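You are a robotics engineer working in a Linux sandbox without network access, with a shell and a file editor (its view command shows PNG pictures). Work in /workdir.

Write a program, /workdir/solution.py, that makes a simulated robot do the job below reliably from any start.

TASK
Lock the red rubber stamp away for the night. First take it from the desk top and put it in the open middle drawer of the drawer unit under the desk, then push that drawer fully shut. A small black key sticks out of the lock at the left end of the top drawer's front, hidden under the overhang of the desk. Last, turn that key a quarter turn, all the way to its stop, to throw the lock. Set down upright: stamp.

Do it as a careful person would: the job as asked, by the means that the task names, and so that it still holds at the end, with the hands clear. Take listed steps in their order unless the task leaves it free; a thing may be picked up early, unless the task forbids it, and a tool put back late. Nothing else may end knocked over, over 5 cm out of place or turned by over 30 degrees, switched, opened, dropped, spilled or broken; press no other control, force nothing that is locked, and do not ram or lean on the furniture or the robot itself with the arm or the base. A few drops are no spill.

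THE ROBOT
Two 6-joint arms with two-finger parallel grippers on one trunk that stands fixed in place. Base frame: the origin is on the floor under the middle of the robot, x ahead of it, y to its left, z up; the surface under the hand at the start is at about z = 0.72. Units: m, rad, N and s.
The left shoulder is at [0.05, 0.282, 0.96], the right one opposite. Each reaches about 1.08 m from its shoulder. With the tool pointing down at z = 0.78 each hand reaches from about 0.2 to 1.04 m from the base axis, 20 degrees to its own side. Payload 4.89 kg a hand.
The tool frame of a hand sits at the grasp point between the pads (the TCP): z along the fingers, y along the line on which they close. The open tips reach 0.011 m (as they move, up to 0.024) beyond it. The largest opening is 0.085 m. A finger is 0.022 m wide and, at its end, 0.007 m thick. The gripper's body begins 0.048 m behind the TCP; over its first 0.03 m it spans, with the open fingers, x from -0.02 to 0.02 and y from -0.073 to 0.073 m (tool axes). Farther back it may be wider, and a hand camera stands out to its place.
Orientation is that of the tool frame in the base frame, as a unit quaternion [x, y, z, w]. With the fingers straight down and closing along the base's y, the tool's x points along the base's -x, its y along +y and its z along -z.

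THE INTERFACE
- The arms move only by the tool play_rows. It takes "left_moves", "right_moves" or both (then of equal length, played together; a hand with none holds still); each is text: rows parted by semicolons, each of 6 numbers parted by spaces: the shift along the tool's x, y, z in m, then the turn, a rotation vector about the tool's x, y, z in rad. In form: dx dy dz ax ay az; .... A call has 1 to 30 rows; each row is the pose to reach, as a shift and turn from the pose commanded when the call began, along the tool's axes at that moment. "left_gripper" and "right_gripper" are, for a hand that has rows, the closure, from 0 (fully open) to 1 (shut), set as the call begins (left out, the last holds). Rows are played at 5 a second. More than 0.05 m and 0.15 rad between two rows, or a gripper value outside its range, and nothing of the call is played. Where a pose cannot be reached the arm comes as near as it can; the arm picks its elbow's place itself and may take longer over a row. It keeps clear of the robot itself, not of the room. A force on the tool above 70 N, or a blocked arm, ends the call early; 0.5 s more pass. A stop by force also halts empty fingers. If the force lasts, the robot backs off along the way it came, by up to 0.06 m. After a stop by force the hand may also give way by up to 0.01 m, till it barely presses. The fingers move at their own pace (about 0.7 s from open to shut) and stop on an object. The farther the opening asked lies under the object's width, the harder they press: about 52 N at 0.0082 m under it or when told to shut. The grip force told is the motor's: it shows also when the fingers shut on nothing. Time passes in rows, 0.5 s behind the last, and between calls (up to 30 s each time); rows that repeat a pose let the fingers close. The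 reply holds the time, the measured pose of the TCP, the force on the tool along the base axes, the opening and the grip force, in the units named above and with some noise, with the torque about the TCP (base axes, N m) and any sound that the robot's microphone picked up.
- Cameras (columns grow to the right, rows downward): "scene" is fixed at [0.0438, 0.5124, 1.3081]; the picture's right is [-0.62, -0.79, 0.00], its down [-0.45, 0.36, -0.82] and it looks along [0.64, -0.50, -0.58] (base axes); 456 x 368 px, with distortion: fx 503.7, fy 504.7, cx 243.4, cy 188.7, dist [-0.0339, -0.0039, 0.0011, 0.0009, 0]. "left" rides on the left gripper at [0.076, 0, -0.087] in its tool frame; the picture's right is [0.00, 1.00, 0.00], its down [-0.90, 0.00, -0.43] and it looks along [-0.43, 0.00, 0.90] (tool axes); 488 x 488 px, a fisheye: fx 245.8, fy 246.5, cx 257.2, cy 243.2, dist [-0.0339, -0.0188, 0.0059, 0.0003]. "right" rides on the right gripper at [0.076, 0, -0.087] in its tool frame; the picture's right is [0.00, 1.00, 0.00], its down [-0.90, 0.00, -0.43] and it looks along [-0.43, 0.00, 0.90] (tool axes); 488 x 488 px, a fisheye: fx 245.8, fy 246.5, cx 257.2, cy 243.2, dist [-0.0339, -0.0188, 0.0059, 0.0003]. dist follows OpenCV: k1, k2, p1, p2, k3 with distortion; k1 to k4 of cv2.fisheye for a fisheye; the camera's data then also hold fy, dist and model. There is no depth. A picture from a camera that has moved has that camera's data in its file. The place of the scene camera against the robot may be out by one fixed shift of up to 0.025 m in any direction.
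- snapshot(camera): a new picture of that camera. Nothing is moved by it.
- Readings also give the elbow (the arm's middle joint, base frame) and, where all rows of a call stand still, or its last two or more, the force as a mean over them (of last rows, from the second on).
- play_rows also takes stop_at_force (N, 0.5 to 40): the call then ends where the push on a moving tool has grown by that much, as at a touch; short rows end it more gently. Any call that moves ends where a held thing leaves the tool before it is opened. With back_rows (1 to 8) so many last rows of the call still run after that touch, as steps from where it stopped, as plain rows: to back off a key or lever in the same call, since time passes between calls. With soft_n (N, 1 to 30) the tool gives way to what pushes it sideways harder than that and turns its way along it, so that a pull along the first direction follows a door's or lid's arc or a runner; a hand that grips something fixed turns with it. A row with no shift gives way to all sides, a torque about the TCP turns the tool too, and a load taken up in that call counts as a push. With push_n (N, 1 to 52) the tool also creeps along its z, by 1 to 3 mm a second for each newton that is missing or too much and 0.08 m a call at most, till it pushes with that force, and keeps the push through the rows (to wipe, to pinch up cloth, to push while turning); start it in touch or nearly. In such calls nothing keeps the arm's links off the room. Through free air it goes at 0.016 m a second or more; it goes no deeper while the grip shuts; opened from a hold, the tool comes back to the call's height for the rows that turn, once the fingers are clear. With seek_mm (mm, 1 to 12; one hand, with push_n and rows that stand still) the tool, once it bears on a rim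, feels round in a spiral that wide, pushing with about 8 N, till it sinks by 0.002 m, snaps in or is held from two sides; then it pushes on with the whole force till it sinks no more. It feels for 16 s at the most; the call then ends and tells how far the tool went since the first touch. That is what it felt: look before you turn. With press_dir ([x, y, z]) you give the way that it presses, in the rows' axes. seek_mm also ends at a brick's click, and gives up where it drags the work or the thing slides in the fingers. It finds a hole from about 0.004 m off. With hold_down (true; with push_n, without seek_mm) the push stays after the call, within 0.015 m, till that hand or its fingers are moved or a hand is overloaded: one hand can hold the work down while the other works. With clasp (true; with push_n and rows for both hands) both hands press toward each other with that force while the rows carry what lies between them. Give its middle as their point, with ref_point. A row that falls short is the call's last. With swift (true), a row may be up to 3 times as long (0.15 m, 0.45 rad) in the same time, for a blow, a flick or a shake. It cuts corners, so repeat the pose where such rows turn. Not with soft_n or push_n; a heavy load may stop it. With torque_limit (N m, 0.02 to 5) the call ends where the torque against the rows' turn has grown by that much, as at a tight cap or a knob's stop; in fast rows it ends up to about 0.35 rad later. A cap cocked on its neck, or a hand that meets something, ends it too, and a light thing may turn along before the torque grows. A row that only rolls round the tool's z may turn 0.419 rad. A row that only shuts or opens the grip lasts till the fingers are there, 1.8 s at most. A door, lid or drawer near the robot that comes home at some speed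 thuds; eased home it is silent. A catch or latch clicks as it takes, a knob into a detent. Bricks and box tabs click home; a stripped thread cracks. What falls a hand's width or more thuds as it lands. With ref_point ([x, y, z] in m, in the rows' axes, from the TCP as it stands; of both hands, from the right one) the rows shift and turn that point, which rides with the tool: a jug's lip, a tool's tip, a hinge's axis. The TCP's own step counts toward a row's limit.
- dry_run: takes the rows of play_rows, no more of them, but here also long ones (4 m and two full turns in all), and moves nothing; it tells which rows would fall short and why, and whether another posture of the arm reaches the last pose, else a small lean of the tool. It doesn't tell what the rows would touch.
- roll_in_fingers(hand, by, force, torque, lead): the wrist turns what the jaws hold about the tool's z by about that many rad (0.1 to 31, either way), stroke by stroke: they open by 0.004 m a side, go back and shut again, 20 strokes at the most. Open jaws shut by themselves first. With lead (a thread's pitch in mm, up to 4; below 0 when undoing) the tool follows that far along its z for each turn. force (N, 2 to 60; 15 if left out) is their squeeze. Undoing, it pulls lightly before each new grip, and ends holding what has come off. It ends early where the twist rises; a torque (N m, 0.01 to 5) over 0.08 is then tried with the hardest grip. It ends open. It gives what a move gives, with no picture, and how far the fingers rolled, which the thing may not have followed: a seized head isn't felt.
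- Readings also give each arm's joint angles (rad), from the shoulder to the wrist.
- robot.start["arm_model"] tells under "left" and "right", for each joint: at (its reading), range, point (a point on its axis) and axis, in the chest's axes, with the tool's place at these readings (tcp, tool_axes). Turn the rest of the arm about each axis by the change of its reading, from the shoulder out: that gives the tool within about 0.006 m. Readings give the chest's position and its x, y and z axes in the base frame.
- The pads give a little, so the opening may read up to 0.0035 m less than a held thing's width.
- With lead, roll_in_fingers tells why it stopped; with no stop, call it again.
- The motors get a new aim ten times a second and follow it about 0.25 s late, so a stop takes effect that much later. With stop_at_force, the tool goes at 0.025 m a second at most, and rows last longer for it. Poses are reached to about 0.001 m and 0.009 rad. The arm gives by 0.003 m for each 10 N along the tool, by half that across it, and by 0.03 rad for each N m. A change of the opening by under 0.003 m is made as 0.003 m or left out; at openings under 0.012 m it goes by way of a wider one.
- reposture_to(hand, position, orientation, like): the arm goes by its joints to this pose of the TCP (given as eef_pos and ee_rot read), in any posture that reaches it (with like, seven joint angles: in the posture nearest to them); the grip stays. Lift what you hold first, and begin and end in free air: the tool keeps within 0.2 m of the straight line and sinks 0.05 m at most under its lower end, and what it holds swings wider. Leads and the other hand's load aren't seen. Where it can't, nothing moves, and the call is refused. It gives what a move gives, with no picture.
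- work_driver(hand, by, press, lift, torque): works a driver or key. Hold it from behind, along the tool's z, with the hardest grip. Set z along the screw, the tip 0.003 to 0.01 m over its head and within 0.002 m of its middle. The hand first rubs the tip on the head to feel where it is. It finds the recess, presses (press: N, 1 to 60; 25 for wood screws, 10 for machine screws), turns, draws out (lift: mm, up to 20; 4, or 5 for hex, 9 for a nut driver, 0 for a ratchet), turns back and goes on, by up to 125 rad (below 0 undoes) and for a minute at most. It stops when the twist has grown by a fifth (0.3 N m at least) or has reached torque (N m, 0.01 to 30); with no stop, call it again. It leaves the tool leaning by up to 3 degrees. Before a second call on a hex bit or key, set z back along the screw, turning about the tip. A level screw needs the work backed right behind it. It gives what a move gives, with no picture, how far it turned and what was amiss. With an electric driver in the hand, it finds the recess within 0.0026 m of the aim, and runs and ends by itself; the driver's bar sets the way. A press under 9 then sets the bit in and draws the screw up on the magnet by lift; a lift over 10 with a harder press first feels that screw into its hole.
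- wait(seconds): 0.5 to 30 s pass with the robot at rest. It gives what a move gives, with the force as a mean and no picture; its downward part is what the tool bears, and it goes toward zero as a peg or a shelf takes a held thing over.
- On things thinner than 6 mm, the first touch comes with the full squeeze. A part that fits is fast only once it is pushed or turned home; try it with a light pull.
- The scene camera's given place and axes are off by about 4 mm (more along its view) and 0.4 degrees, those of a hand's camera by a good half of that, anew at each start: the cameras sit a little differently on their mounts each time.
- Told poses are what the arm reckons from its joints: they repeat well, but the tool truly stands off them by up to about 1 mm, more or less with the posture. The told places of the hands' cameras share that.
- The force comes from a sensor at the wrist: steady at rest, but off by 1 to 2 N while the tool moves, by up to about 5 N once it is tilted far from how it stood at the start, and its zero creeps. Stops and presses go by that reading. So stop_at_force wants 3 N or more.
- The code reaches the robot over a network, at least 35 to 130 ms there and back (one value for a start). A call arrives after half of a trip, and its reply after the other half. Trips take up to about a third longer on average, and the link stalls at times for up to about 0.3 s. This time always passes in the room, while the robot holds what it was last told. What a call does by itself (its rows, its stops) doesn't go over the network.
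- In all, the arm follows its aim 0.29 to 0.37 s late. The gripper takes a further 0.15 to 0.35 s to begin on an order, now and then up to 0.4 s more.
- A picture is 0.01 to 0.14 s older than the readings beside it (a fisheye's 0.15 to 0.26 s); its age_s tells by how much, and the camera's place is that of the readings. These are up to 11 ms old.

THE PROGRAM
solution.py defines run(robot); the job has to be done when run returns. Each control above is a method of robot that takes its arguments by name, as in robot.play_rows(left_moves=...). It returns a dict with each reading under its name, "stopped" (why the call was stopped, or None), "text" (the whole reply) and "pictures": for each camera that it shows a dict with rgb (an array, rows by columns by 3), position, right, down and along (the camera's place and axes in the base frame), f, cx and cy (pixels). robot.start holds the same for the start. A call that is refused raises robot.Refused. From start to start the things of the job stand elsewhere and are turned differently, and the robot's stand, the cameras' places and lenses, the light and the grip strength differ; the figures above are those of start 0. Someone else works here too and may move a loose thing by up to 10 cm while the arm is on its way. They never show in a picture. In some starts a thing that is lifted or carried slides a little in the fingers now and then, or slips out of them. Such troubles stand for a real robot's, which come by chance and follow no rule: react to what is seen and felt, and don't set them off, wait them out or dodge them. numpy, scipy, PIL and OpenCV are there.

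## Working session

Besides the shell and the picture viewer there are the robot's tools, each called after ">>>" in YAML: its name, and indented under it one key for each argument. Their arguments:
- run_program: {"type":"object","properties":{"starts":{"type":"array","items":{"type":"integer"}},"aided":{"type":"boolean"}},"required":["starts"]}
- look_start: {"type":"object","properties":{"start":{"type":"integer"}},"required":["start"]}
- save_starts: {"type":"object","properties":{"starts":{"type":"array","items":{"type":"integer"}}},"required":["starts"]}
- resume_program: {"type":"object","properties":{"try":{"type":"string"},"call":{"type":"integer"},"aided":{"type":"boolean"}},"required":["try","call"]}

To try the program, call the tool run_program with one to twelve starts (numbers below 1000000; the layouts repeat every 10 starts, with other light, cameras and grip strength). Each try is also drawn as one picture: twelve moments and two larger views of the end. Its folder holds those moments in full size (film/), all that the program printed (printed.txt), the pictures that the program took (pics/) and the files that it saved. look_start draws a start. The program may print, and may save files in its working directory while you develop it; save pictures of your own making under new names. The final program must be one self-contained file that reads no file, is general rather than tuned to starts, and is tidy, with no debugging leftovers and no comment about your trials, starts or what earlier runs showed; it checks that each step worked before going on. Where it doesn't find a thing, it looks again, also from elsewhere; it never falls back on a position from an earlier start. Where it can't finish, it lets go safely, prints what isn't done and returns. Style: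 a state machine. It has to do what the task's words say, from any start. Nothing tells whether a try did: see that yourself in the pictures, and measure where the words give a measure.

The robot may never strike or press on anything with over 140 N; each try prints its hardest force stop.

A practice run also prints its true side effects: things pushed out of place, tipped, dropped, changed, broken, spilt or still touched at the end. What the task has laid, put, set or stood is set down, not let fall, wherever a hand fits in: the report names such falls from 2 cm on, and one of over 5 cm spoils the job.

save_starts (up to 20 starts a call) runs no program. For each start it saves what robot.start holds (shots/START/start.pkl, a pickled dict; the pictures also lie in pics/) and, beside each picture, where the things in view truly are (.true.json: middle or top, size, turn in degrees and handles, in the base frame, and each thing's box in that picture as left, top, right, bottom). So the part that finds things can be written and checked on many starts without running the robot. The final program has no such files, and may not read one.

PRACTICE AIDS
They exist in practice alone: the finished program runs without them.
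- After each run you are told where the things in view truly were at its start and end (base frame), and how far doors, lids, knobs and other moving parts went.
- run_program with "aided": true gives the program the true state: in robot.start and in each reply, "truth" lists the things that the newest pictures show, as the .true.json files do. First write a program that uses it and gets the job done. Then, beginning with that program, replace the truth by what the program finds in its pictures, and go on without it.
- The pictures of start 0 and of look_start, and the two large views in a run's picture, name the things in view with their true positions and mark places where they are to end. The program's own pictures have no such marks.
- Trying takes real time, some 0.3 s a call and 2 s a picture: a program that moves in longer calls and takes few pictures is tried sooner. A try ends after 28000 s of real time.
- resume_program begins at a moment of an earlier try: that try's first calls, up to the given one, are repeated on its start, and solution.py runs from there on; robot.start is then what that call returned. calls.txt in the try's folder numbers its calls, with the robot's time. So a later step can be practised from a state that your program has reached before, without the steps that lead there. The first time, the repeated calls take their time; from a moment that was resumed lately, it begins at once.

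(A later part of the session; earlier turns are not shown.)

View /workdir/m_scene0.png

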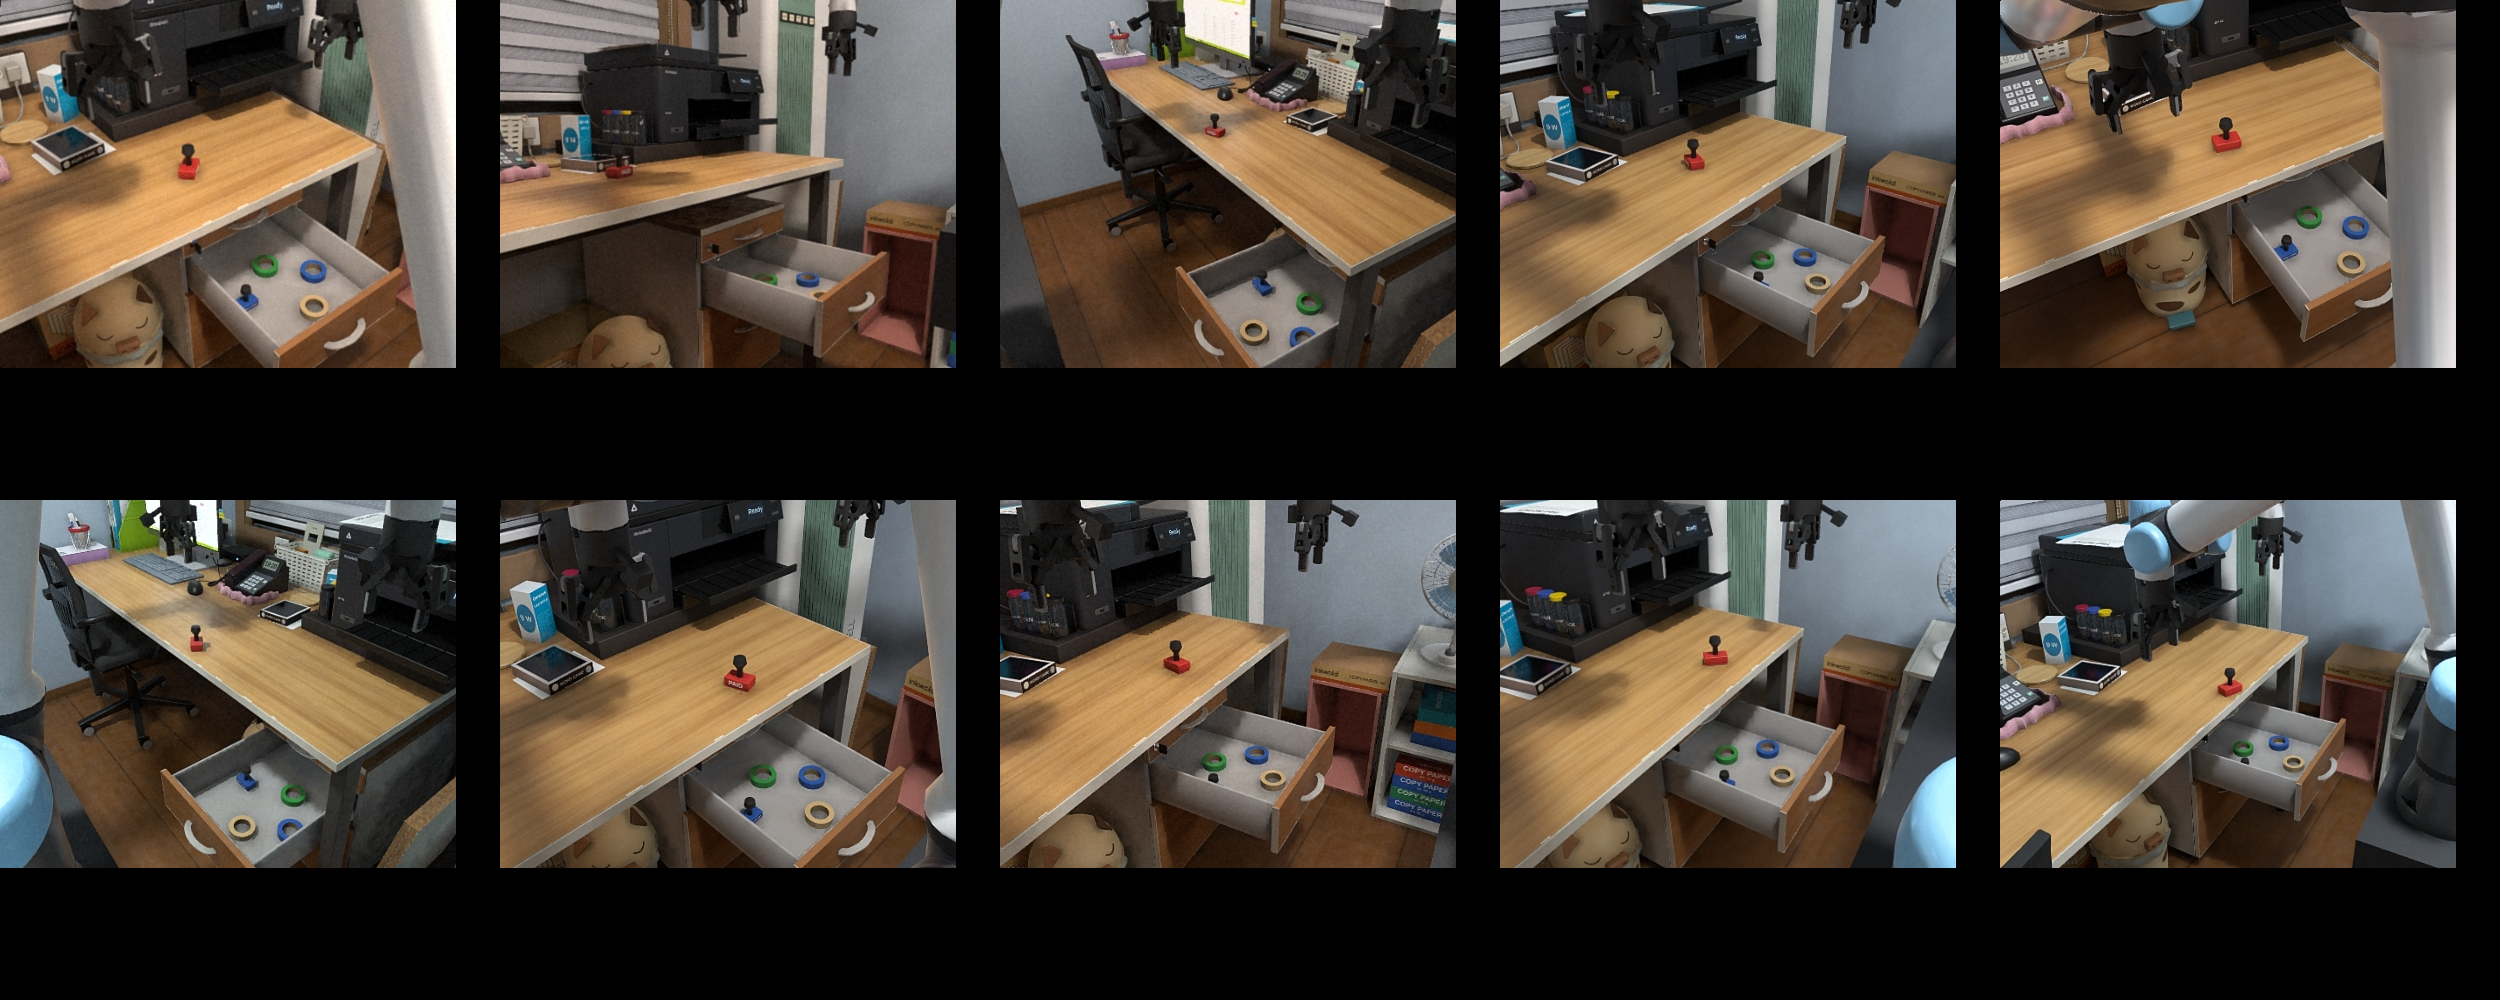

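View /workdir/m_left0.png

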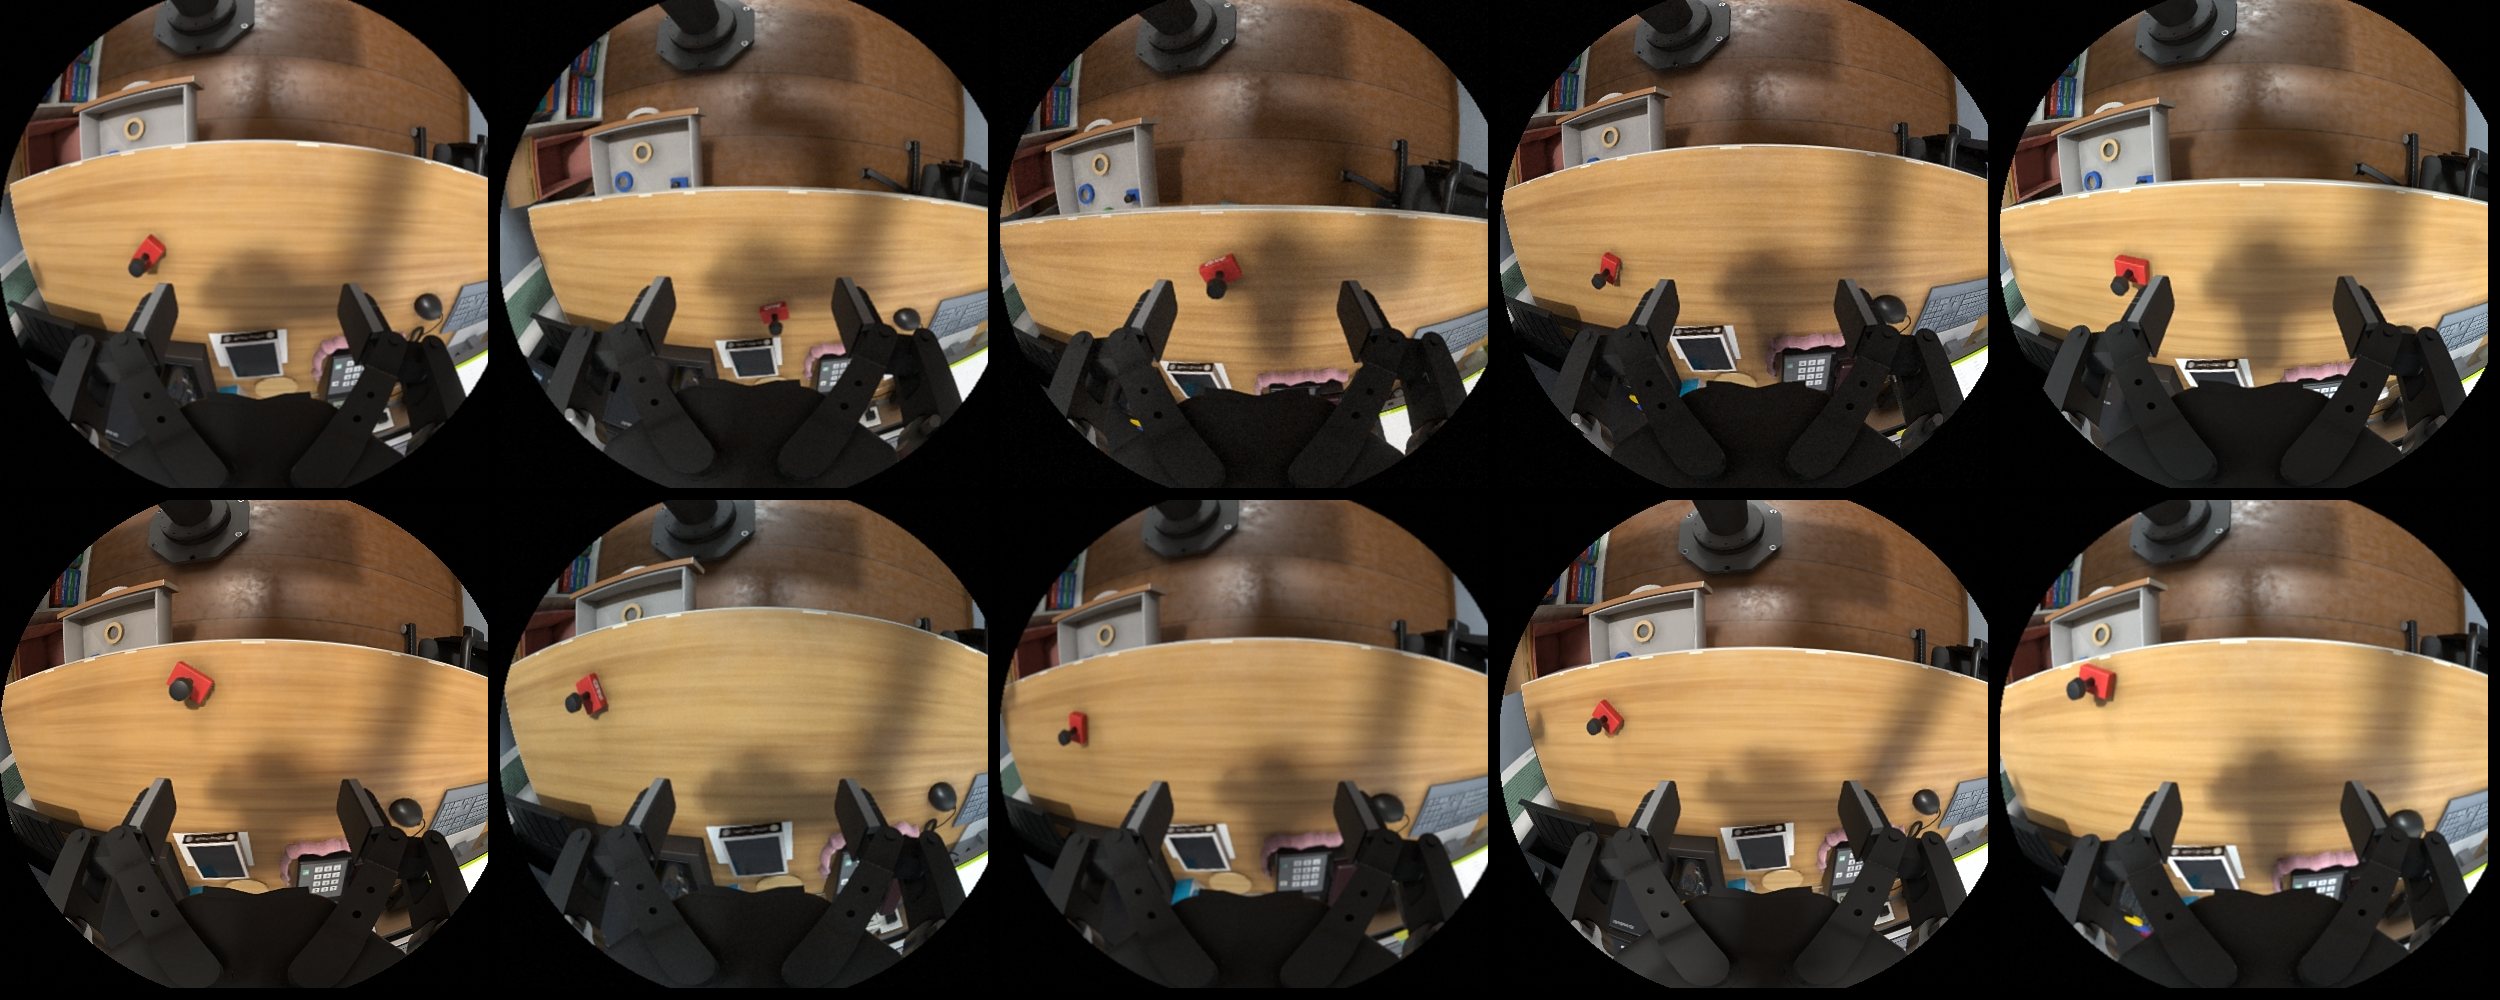

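```bash
cd /workdir; python3 -c "
from PIL import Image
W=Image.new('RGB',(1800,1400))
im=Image.open('shots/1/pics/000_scene.png').crop((150,160,410,368)).resize((900,720),Image.LANCZOS); W.paste(im,(0,0))
im=Image.open('shots/3/pics/000_scene.png').crop((150,160,410,368)).resize((900,720),Image.LANCZOS); W.paste(im,(900,0))
im=Image.open('shots/6/pics/000_scene.png').crop((150,130,410,338)).resize((900,720),Image.LANCZOS); W.paste(im,(0,720))
im=Image.open('shots/4/pics/000_scene.png').crop((170,100,430,308)).resize((900,720),Image.LANCZOS); W.paste(im,(900,720))
W.save('z.png')"
```

```text
(no output)
```

View /workdir/z.png

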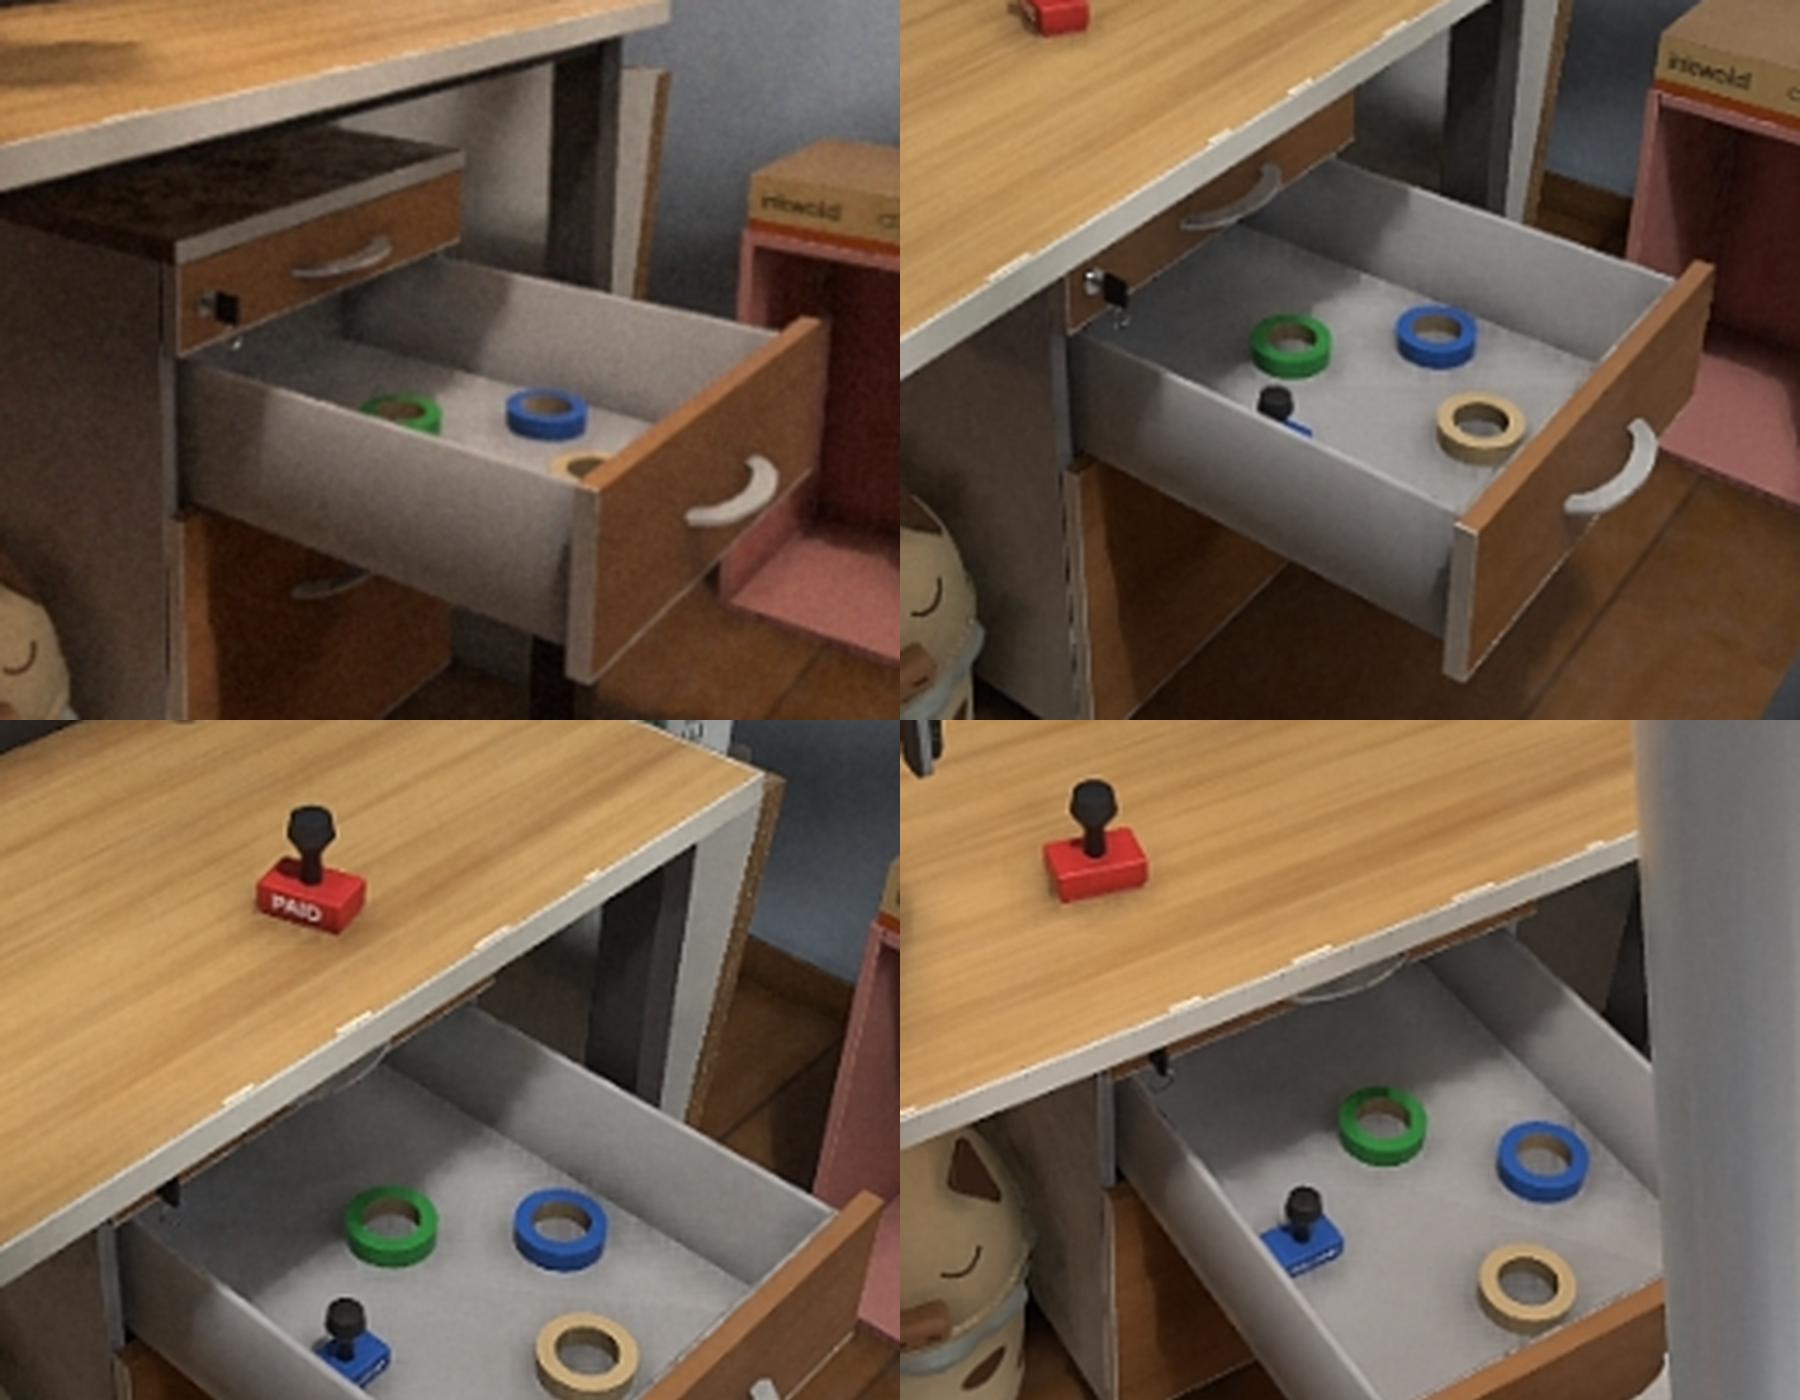

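```bash
mkdir -p /workdir/dev; cd /workdir/dev; cat > lib.py <<'E'
import numpy as np, json, pickle, cv2
from PIL import Image
def load(s): return pickle.load(open(f'/workdir/shots/{s}/start.pkl','rb'))
def truth(s):
    T={}
    for c in ['scene','left','right']:
        for t in json.load(open(f'/workdir/shots/{s}/pics/000_{c}.true.json'))['things']: T.setdefault(t['name'],t)
    return T
def loadpic(path):
    p=json.load(open(path[:-4]+'.json'))
    p={k:(np.array(v) if isinstance(v,list) else v) for k,v in p.items()}
    p['rgb']=np.array(Image.open(path).convert('RGB'))
    return p
def axes(p):
    R=np.array([p['right'],p['down'],p['along']],float).T
    u,_,v=np.linalg.svd(R); return u@v
def project(p,X):
    X=np.asarray(X,float); c=(X-p['position'])@axes(p); d=p['dist']
    if p['model']=='fisheye':
        r=np.hypot(c[...,0],c[...,1]); t=np.arctan2(r,c[...,2]); t2=t*t
        s=t*(1+t2*(d[0]+t2*(d[1]+t2*(d[2]+t2*d[3]))))/np.maximum(r,1e-9)
        x,y=c[...,0]*s,c[...,1]*s
    else:
        a,b=c[...,0]/c[...,2],c[...,1]/c[...,2]; r=a*a+b*b; k=1+r*(d[0]+r*(d[1]+r*d[4]))
        x=a*k+2*d[2]*a*b+d[3]*(r+2*a*a); y=b*k+d[2]*(r+2*b*b)+2*d[3]*a*b
    return np.stack([p['f']*x+p['cx'],p['fy']*y+p['cy']],-1)
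def rays(p,uv):
    uv=np.asarray(uv,float); x=(uv[...,0]-p['cx'])/p['f']; y=(uv[...,1]-p['cy'])/p['fy']; d=p['dist']
    if p['model']=='fisheye':
        r=np.hypot(x,y); t=r.copy()
        for _ in range(12):
            t2=t*t; t=r/(1+t2*(d[0]+t2*(d[1]+t2*(d[2]+t2*d[3]))))
        s=np.sin(t)/np.maximum(r,1e-9); c=np.stack([x*s,y*s,np.cos(t)],-1)
    else:
        a,b=x.copy(),y.copy()
        for _ in range(8):
            r=a*a+b*b; k=1+r*(d[0]+r*(d[1]+r*d[4]))
            a,b=(x-2*d[2]*a*b-d[3]*(r+2*a*a))/k,(y-d[2]*(r+2*b*b)-2*d[3]*a*b)/k
        c=np.stack([a,b,np.ones_like(a)],-1); c/=np.linalg.norm(c,axis=-1,keepdims=True)
    return c@axes(p).T
def hit(p,uv,axis,val):
    r=rays(p,uv); return p['position']+r*((val-p['position'][axis])/r[...,axis])[...,None]
def plane(p,o,u,v,nu,nv):
    X=np.asarray(o,float)+np.arange(nu)[None,:,None]*np.asarray(u,float)+np.arange(nv)[:,None,None]*np.asarray(v,float)
    m=project(p,X).astype(np.float32)
    return cv2.remap(p['rgb'],m[...,0],m[...,1],cv2.INTER_CUBIC)
E
cat > a.py <<'E'
from lib import *
# top views at several heights
out=[]
for s,c in [(0,'left'),(0,'right'),(2,'left')]:
    p=load(s)['pictures'][c]
    row=[]
    for z in (0.72,0.48):
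        im=plane(p,[1.1,0.5,z],[0,-0.00125,0],[-0.00125,0,0],880,640).copy()
        for x in np.arange(0.3,1.11,0.1):
            v=int((1.1-x)/0.00125); cv2.line(im,(0,v),(879,v),(0,255,255),1); cv2.putText(im,f'{x:.1f}',(0,v-2),0,0.5,(0,255,255))
        for y in np.arange(-0.6,0.51,0.1):
            u=int((0.5-y)/0.00125); cv2.line(im,(u,0),(u,639),(0,255,255),1); cv2.putText(im,f'{y:.1f}',(u,12),0,0.5,(0,255,255))
        row.append(im)
    out.append(np.hstack(row))
Image.fromarray(np.vstack(out)).save('../z.png')
E
python3 a.py
```

```text
(no output)
```

View /workdir/z.png

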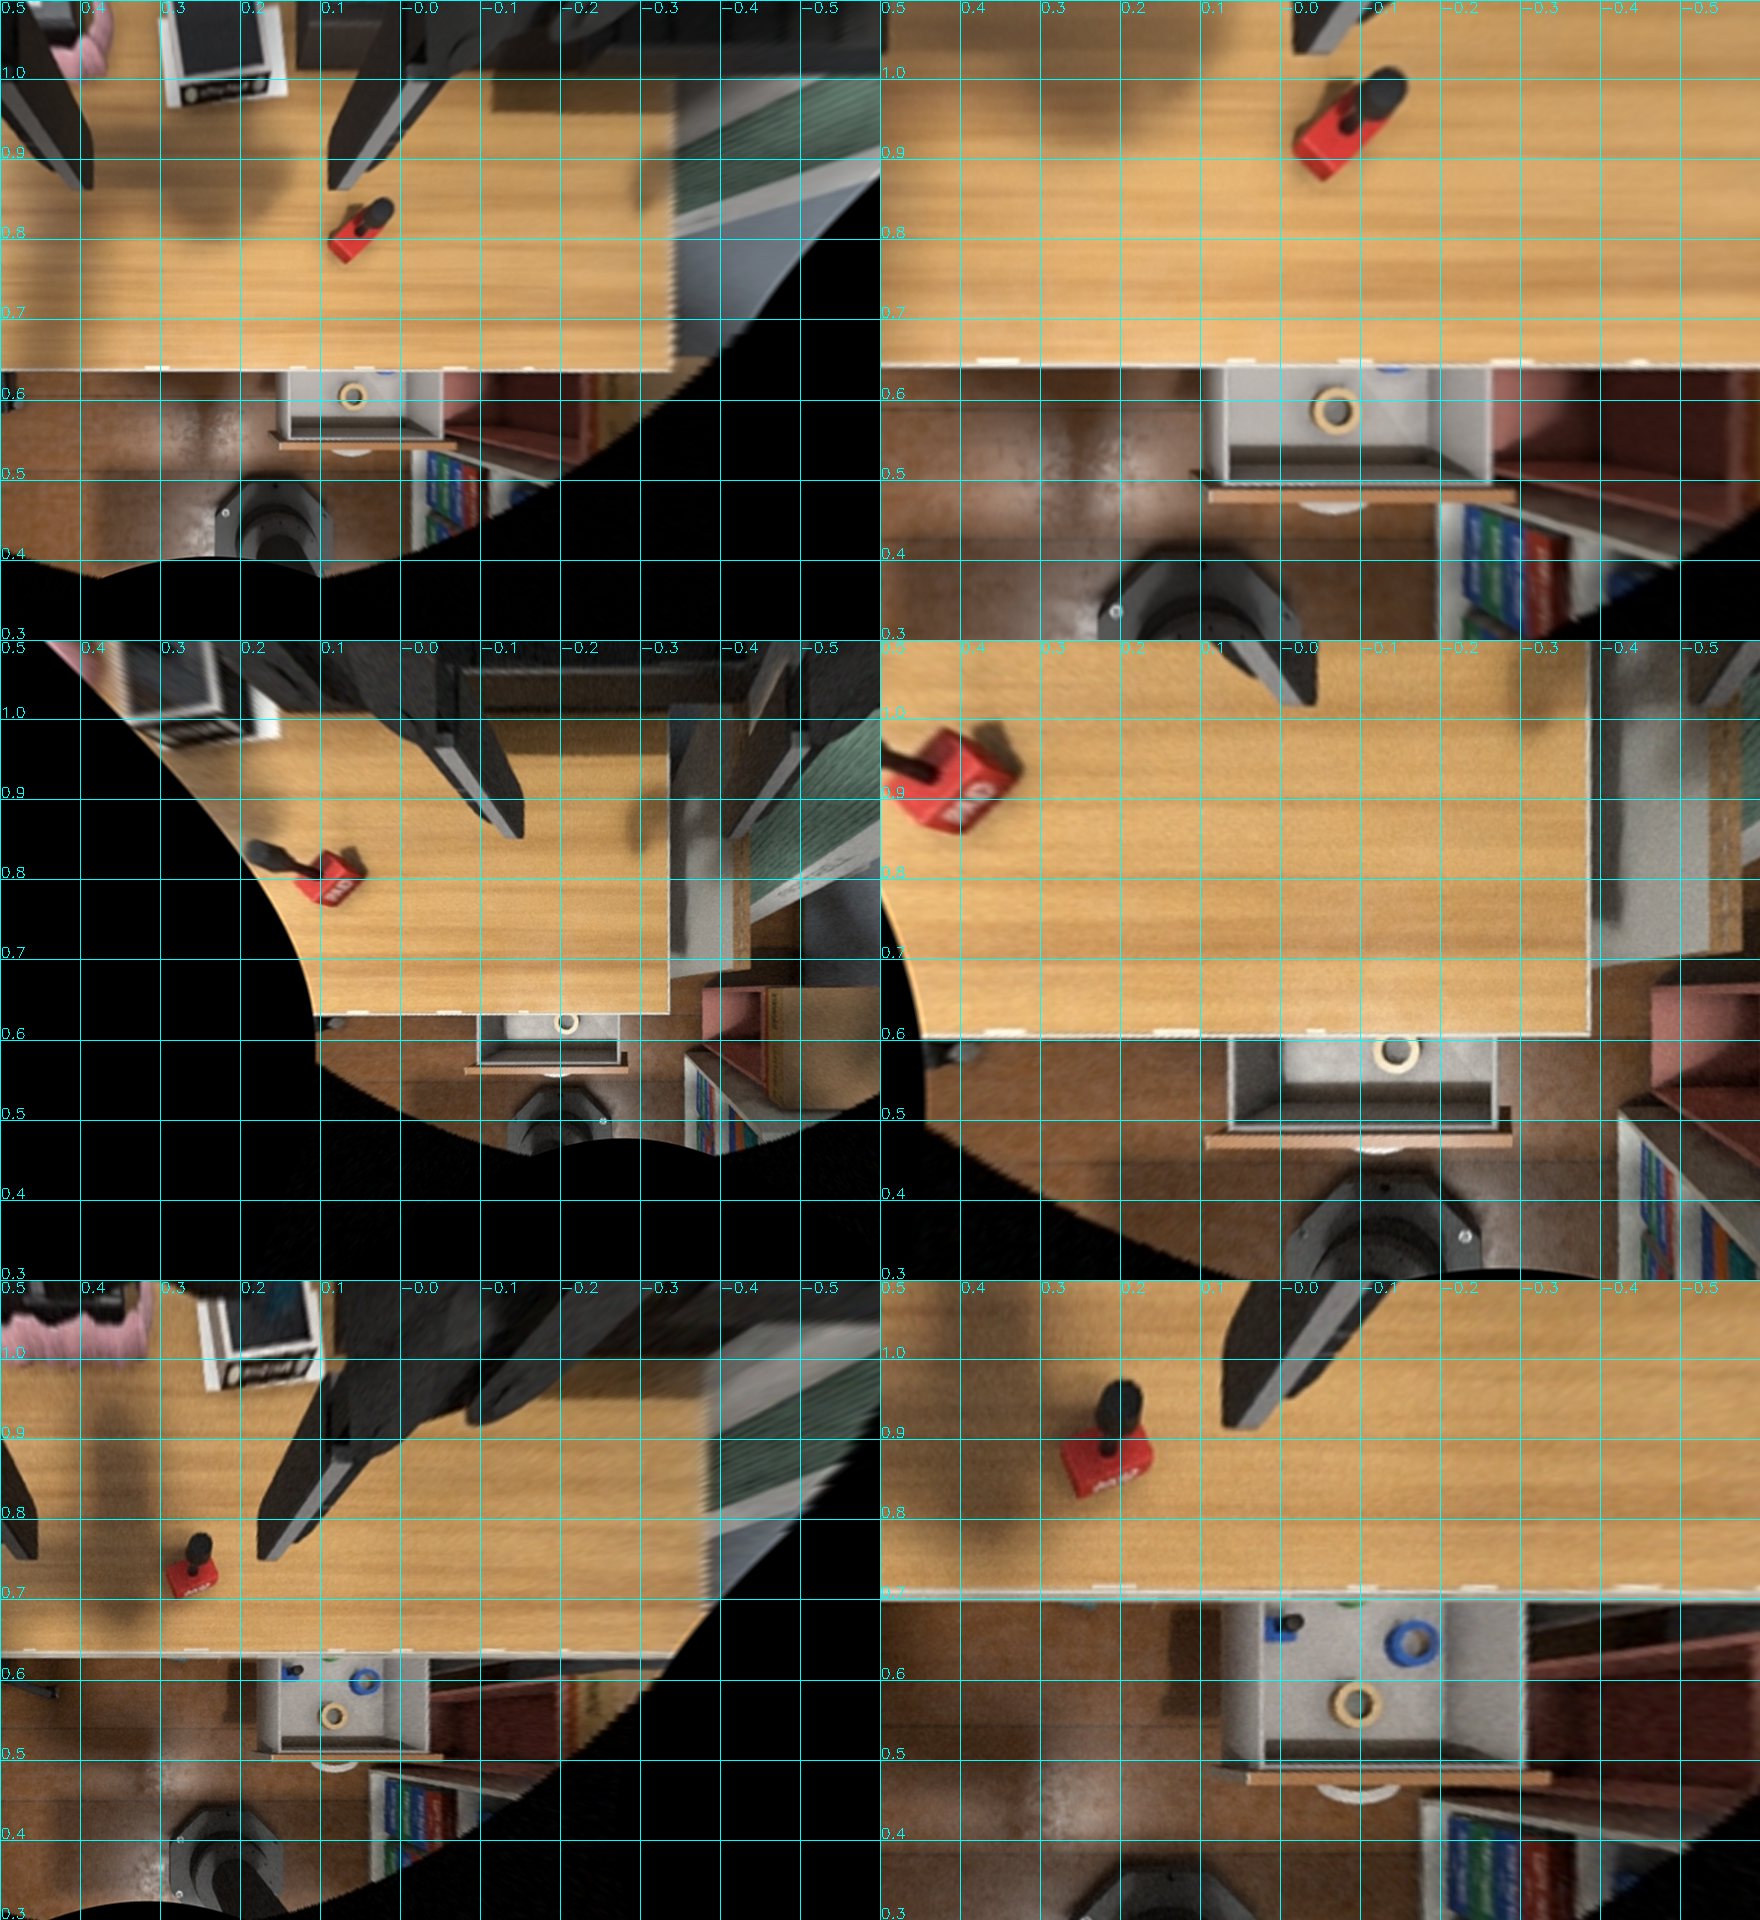

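```bash
cd /workdir/dev; cat > a.py <<'E'
from lib import *
def grid(im,o,u,v,step,names):
    H,W=im.shape[:2]; o=np.array(o,float)
    for vec,n,isu in ((np.array(u),W,1),(np.array(v),H,0)):
        a=int(np.argmax(abs(vec)))
        lo,hi=sorted([o[a],o[a]+vec[a]*n])
        for x in np.arange(np.ceil(lo/step),hi/step)*step:
            k=int(round((x-o[a])/vec[a]))
            if isu: cv2.line(im,(k,0),(k,H),(0,255,255),1); cv2.putText(im,f'{x:.2f}',(k,12),0,0.4,(0,255,255))
            else: cv2.line(im,(0,k),(W,k),(0,255,255),1); cv2.putText(im,f'{x:.2f}',(0,k-2),0,0.4,(0,255,255))
    return im
def g(p,o,u,v,nu,nv,step=0.05): return grid(plane(p,o,u,v,nu,nv).copy(),o,u,v,step,None)
if __name__=='__main__':
    d=0.0008
    p=load(1)['pictures']['scene']
    a=g(p,[0.808,0.15,0.75],[0,-d,0],[0,0,-d],700,700)
    b=g(p,[0.468,0.15,0.75],[0,-d,0],[0,0,-d],700,700)
    c=g(p,[0.633,0.15,0.75],[0,-d,0],[0,0,-d],700,700)
    p=load(4)['pictures']['scene']
    e=g(p,[0.9,0.15,0.375],[0,-d,0],[-d,0,0],700,700)
    p=load(0)['pictures']['scene']
    f=g(p,[0.9,0.15,0.375],[0,-d,0],[-d,0,0],700,700)
    p=load(2)['pictures']['scene']
    h=g(p,[0.9,0.1,0.375],[0,-d,0],[-d,0,0],700,700)
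    Image.fromarray(np.vstack([np.hstack([a,b,c]),np.hstack([e,f,h])])).save('../z.png')
E
python3 a.py; cp a.py gr.py
```

```text
(no output)
```

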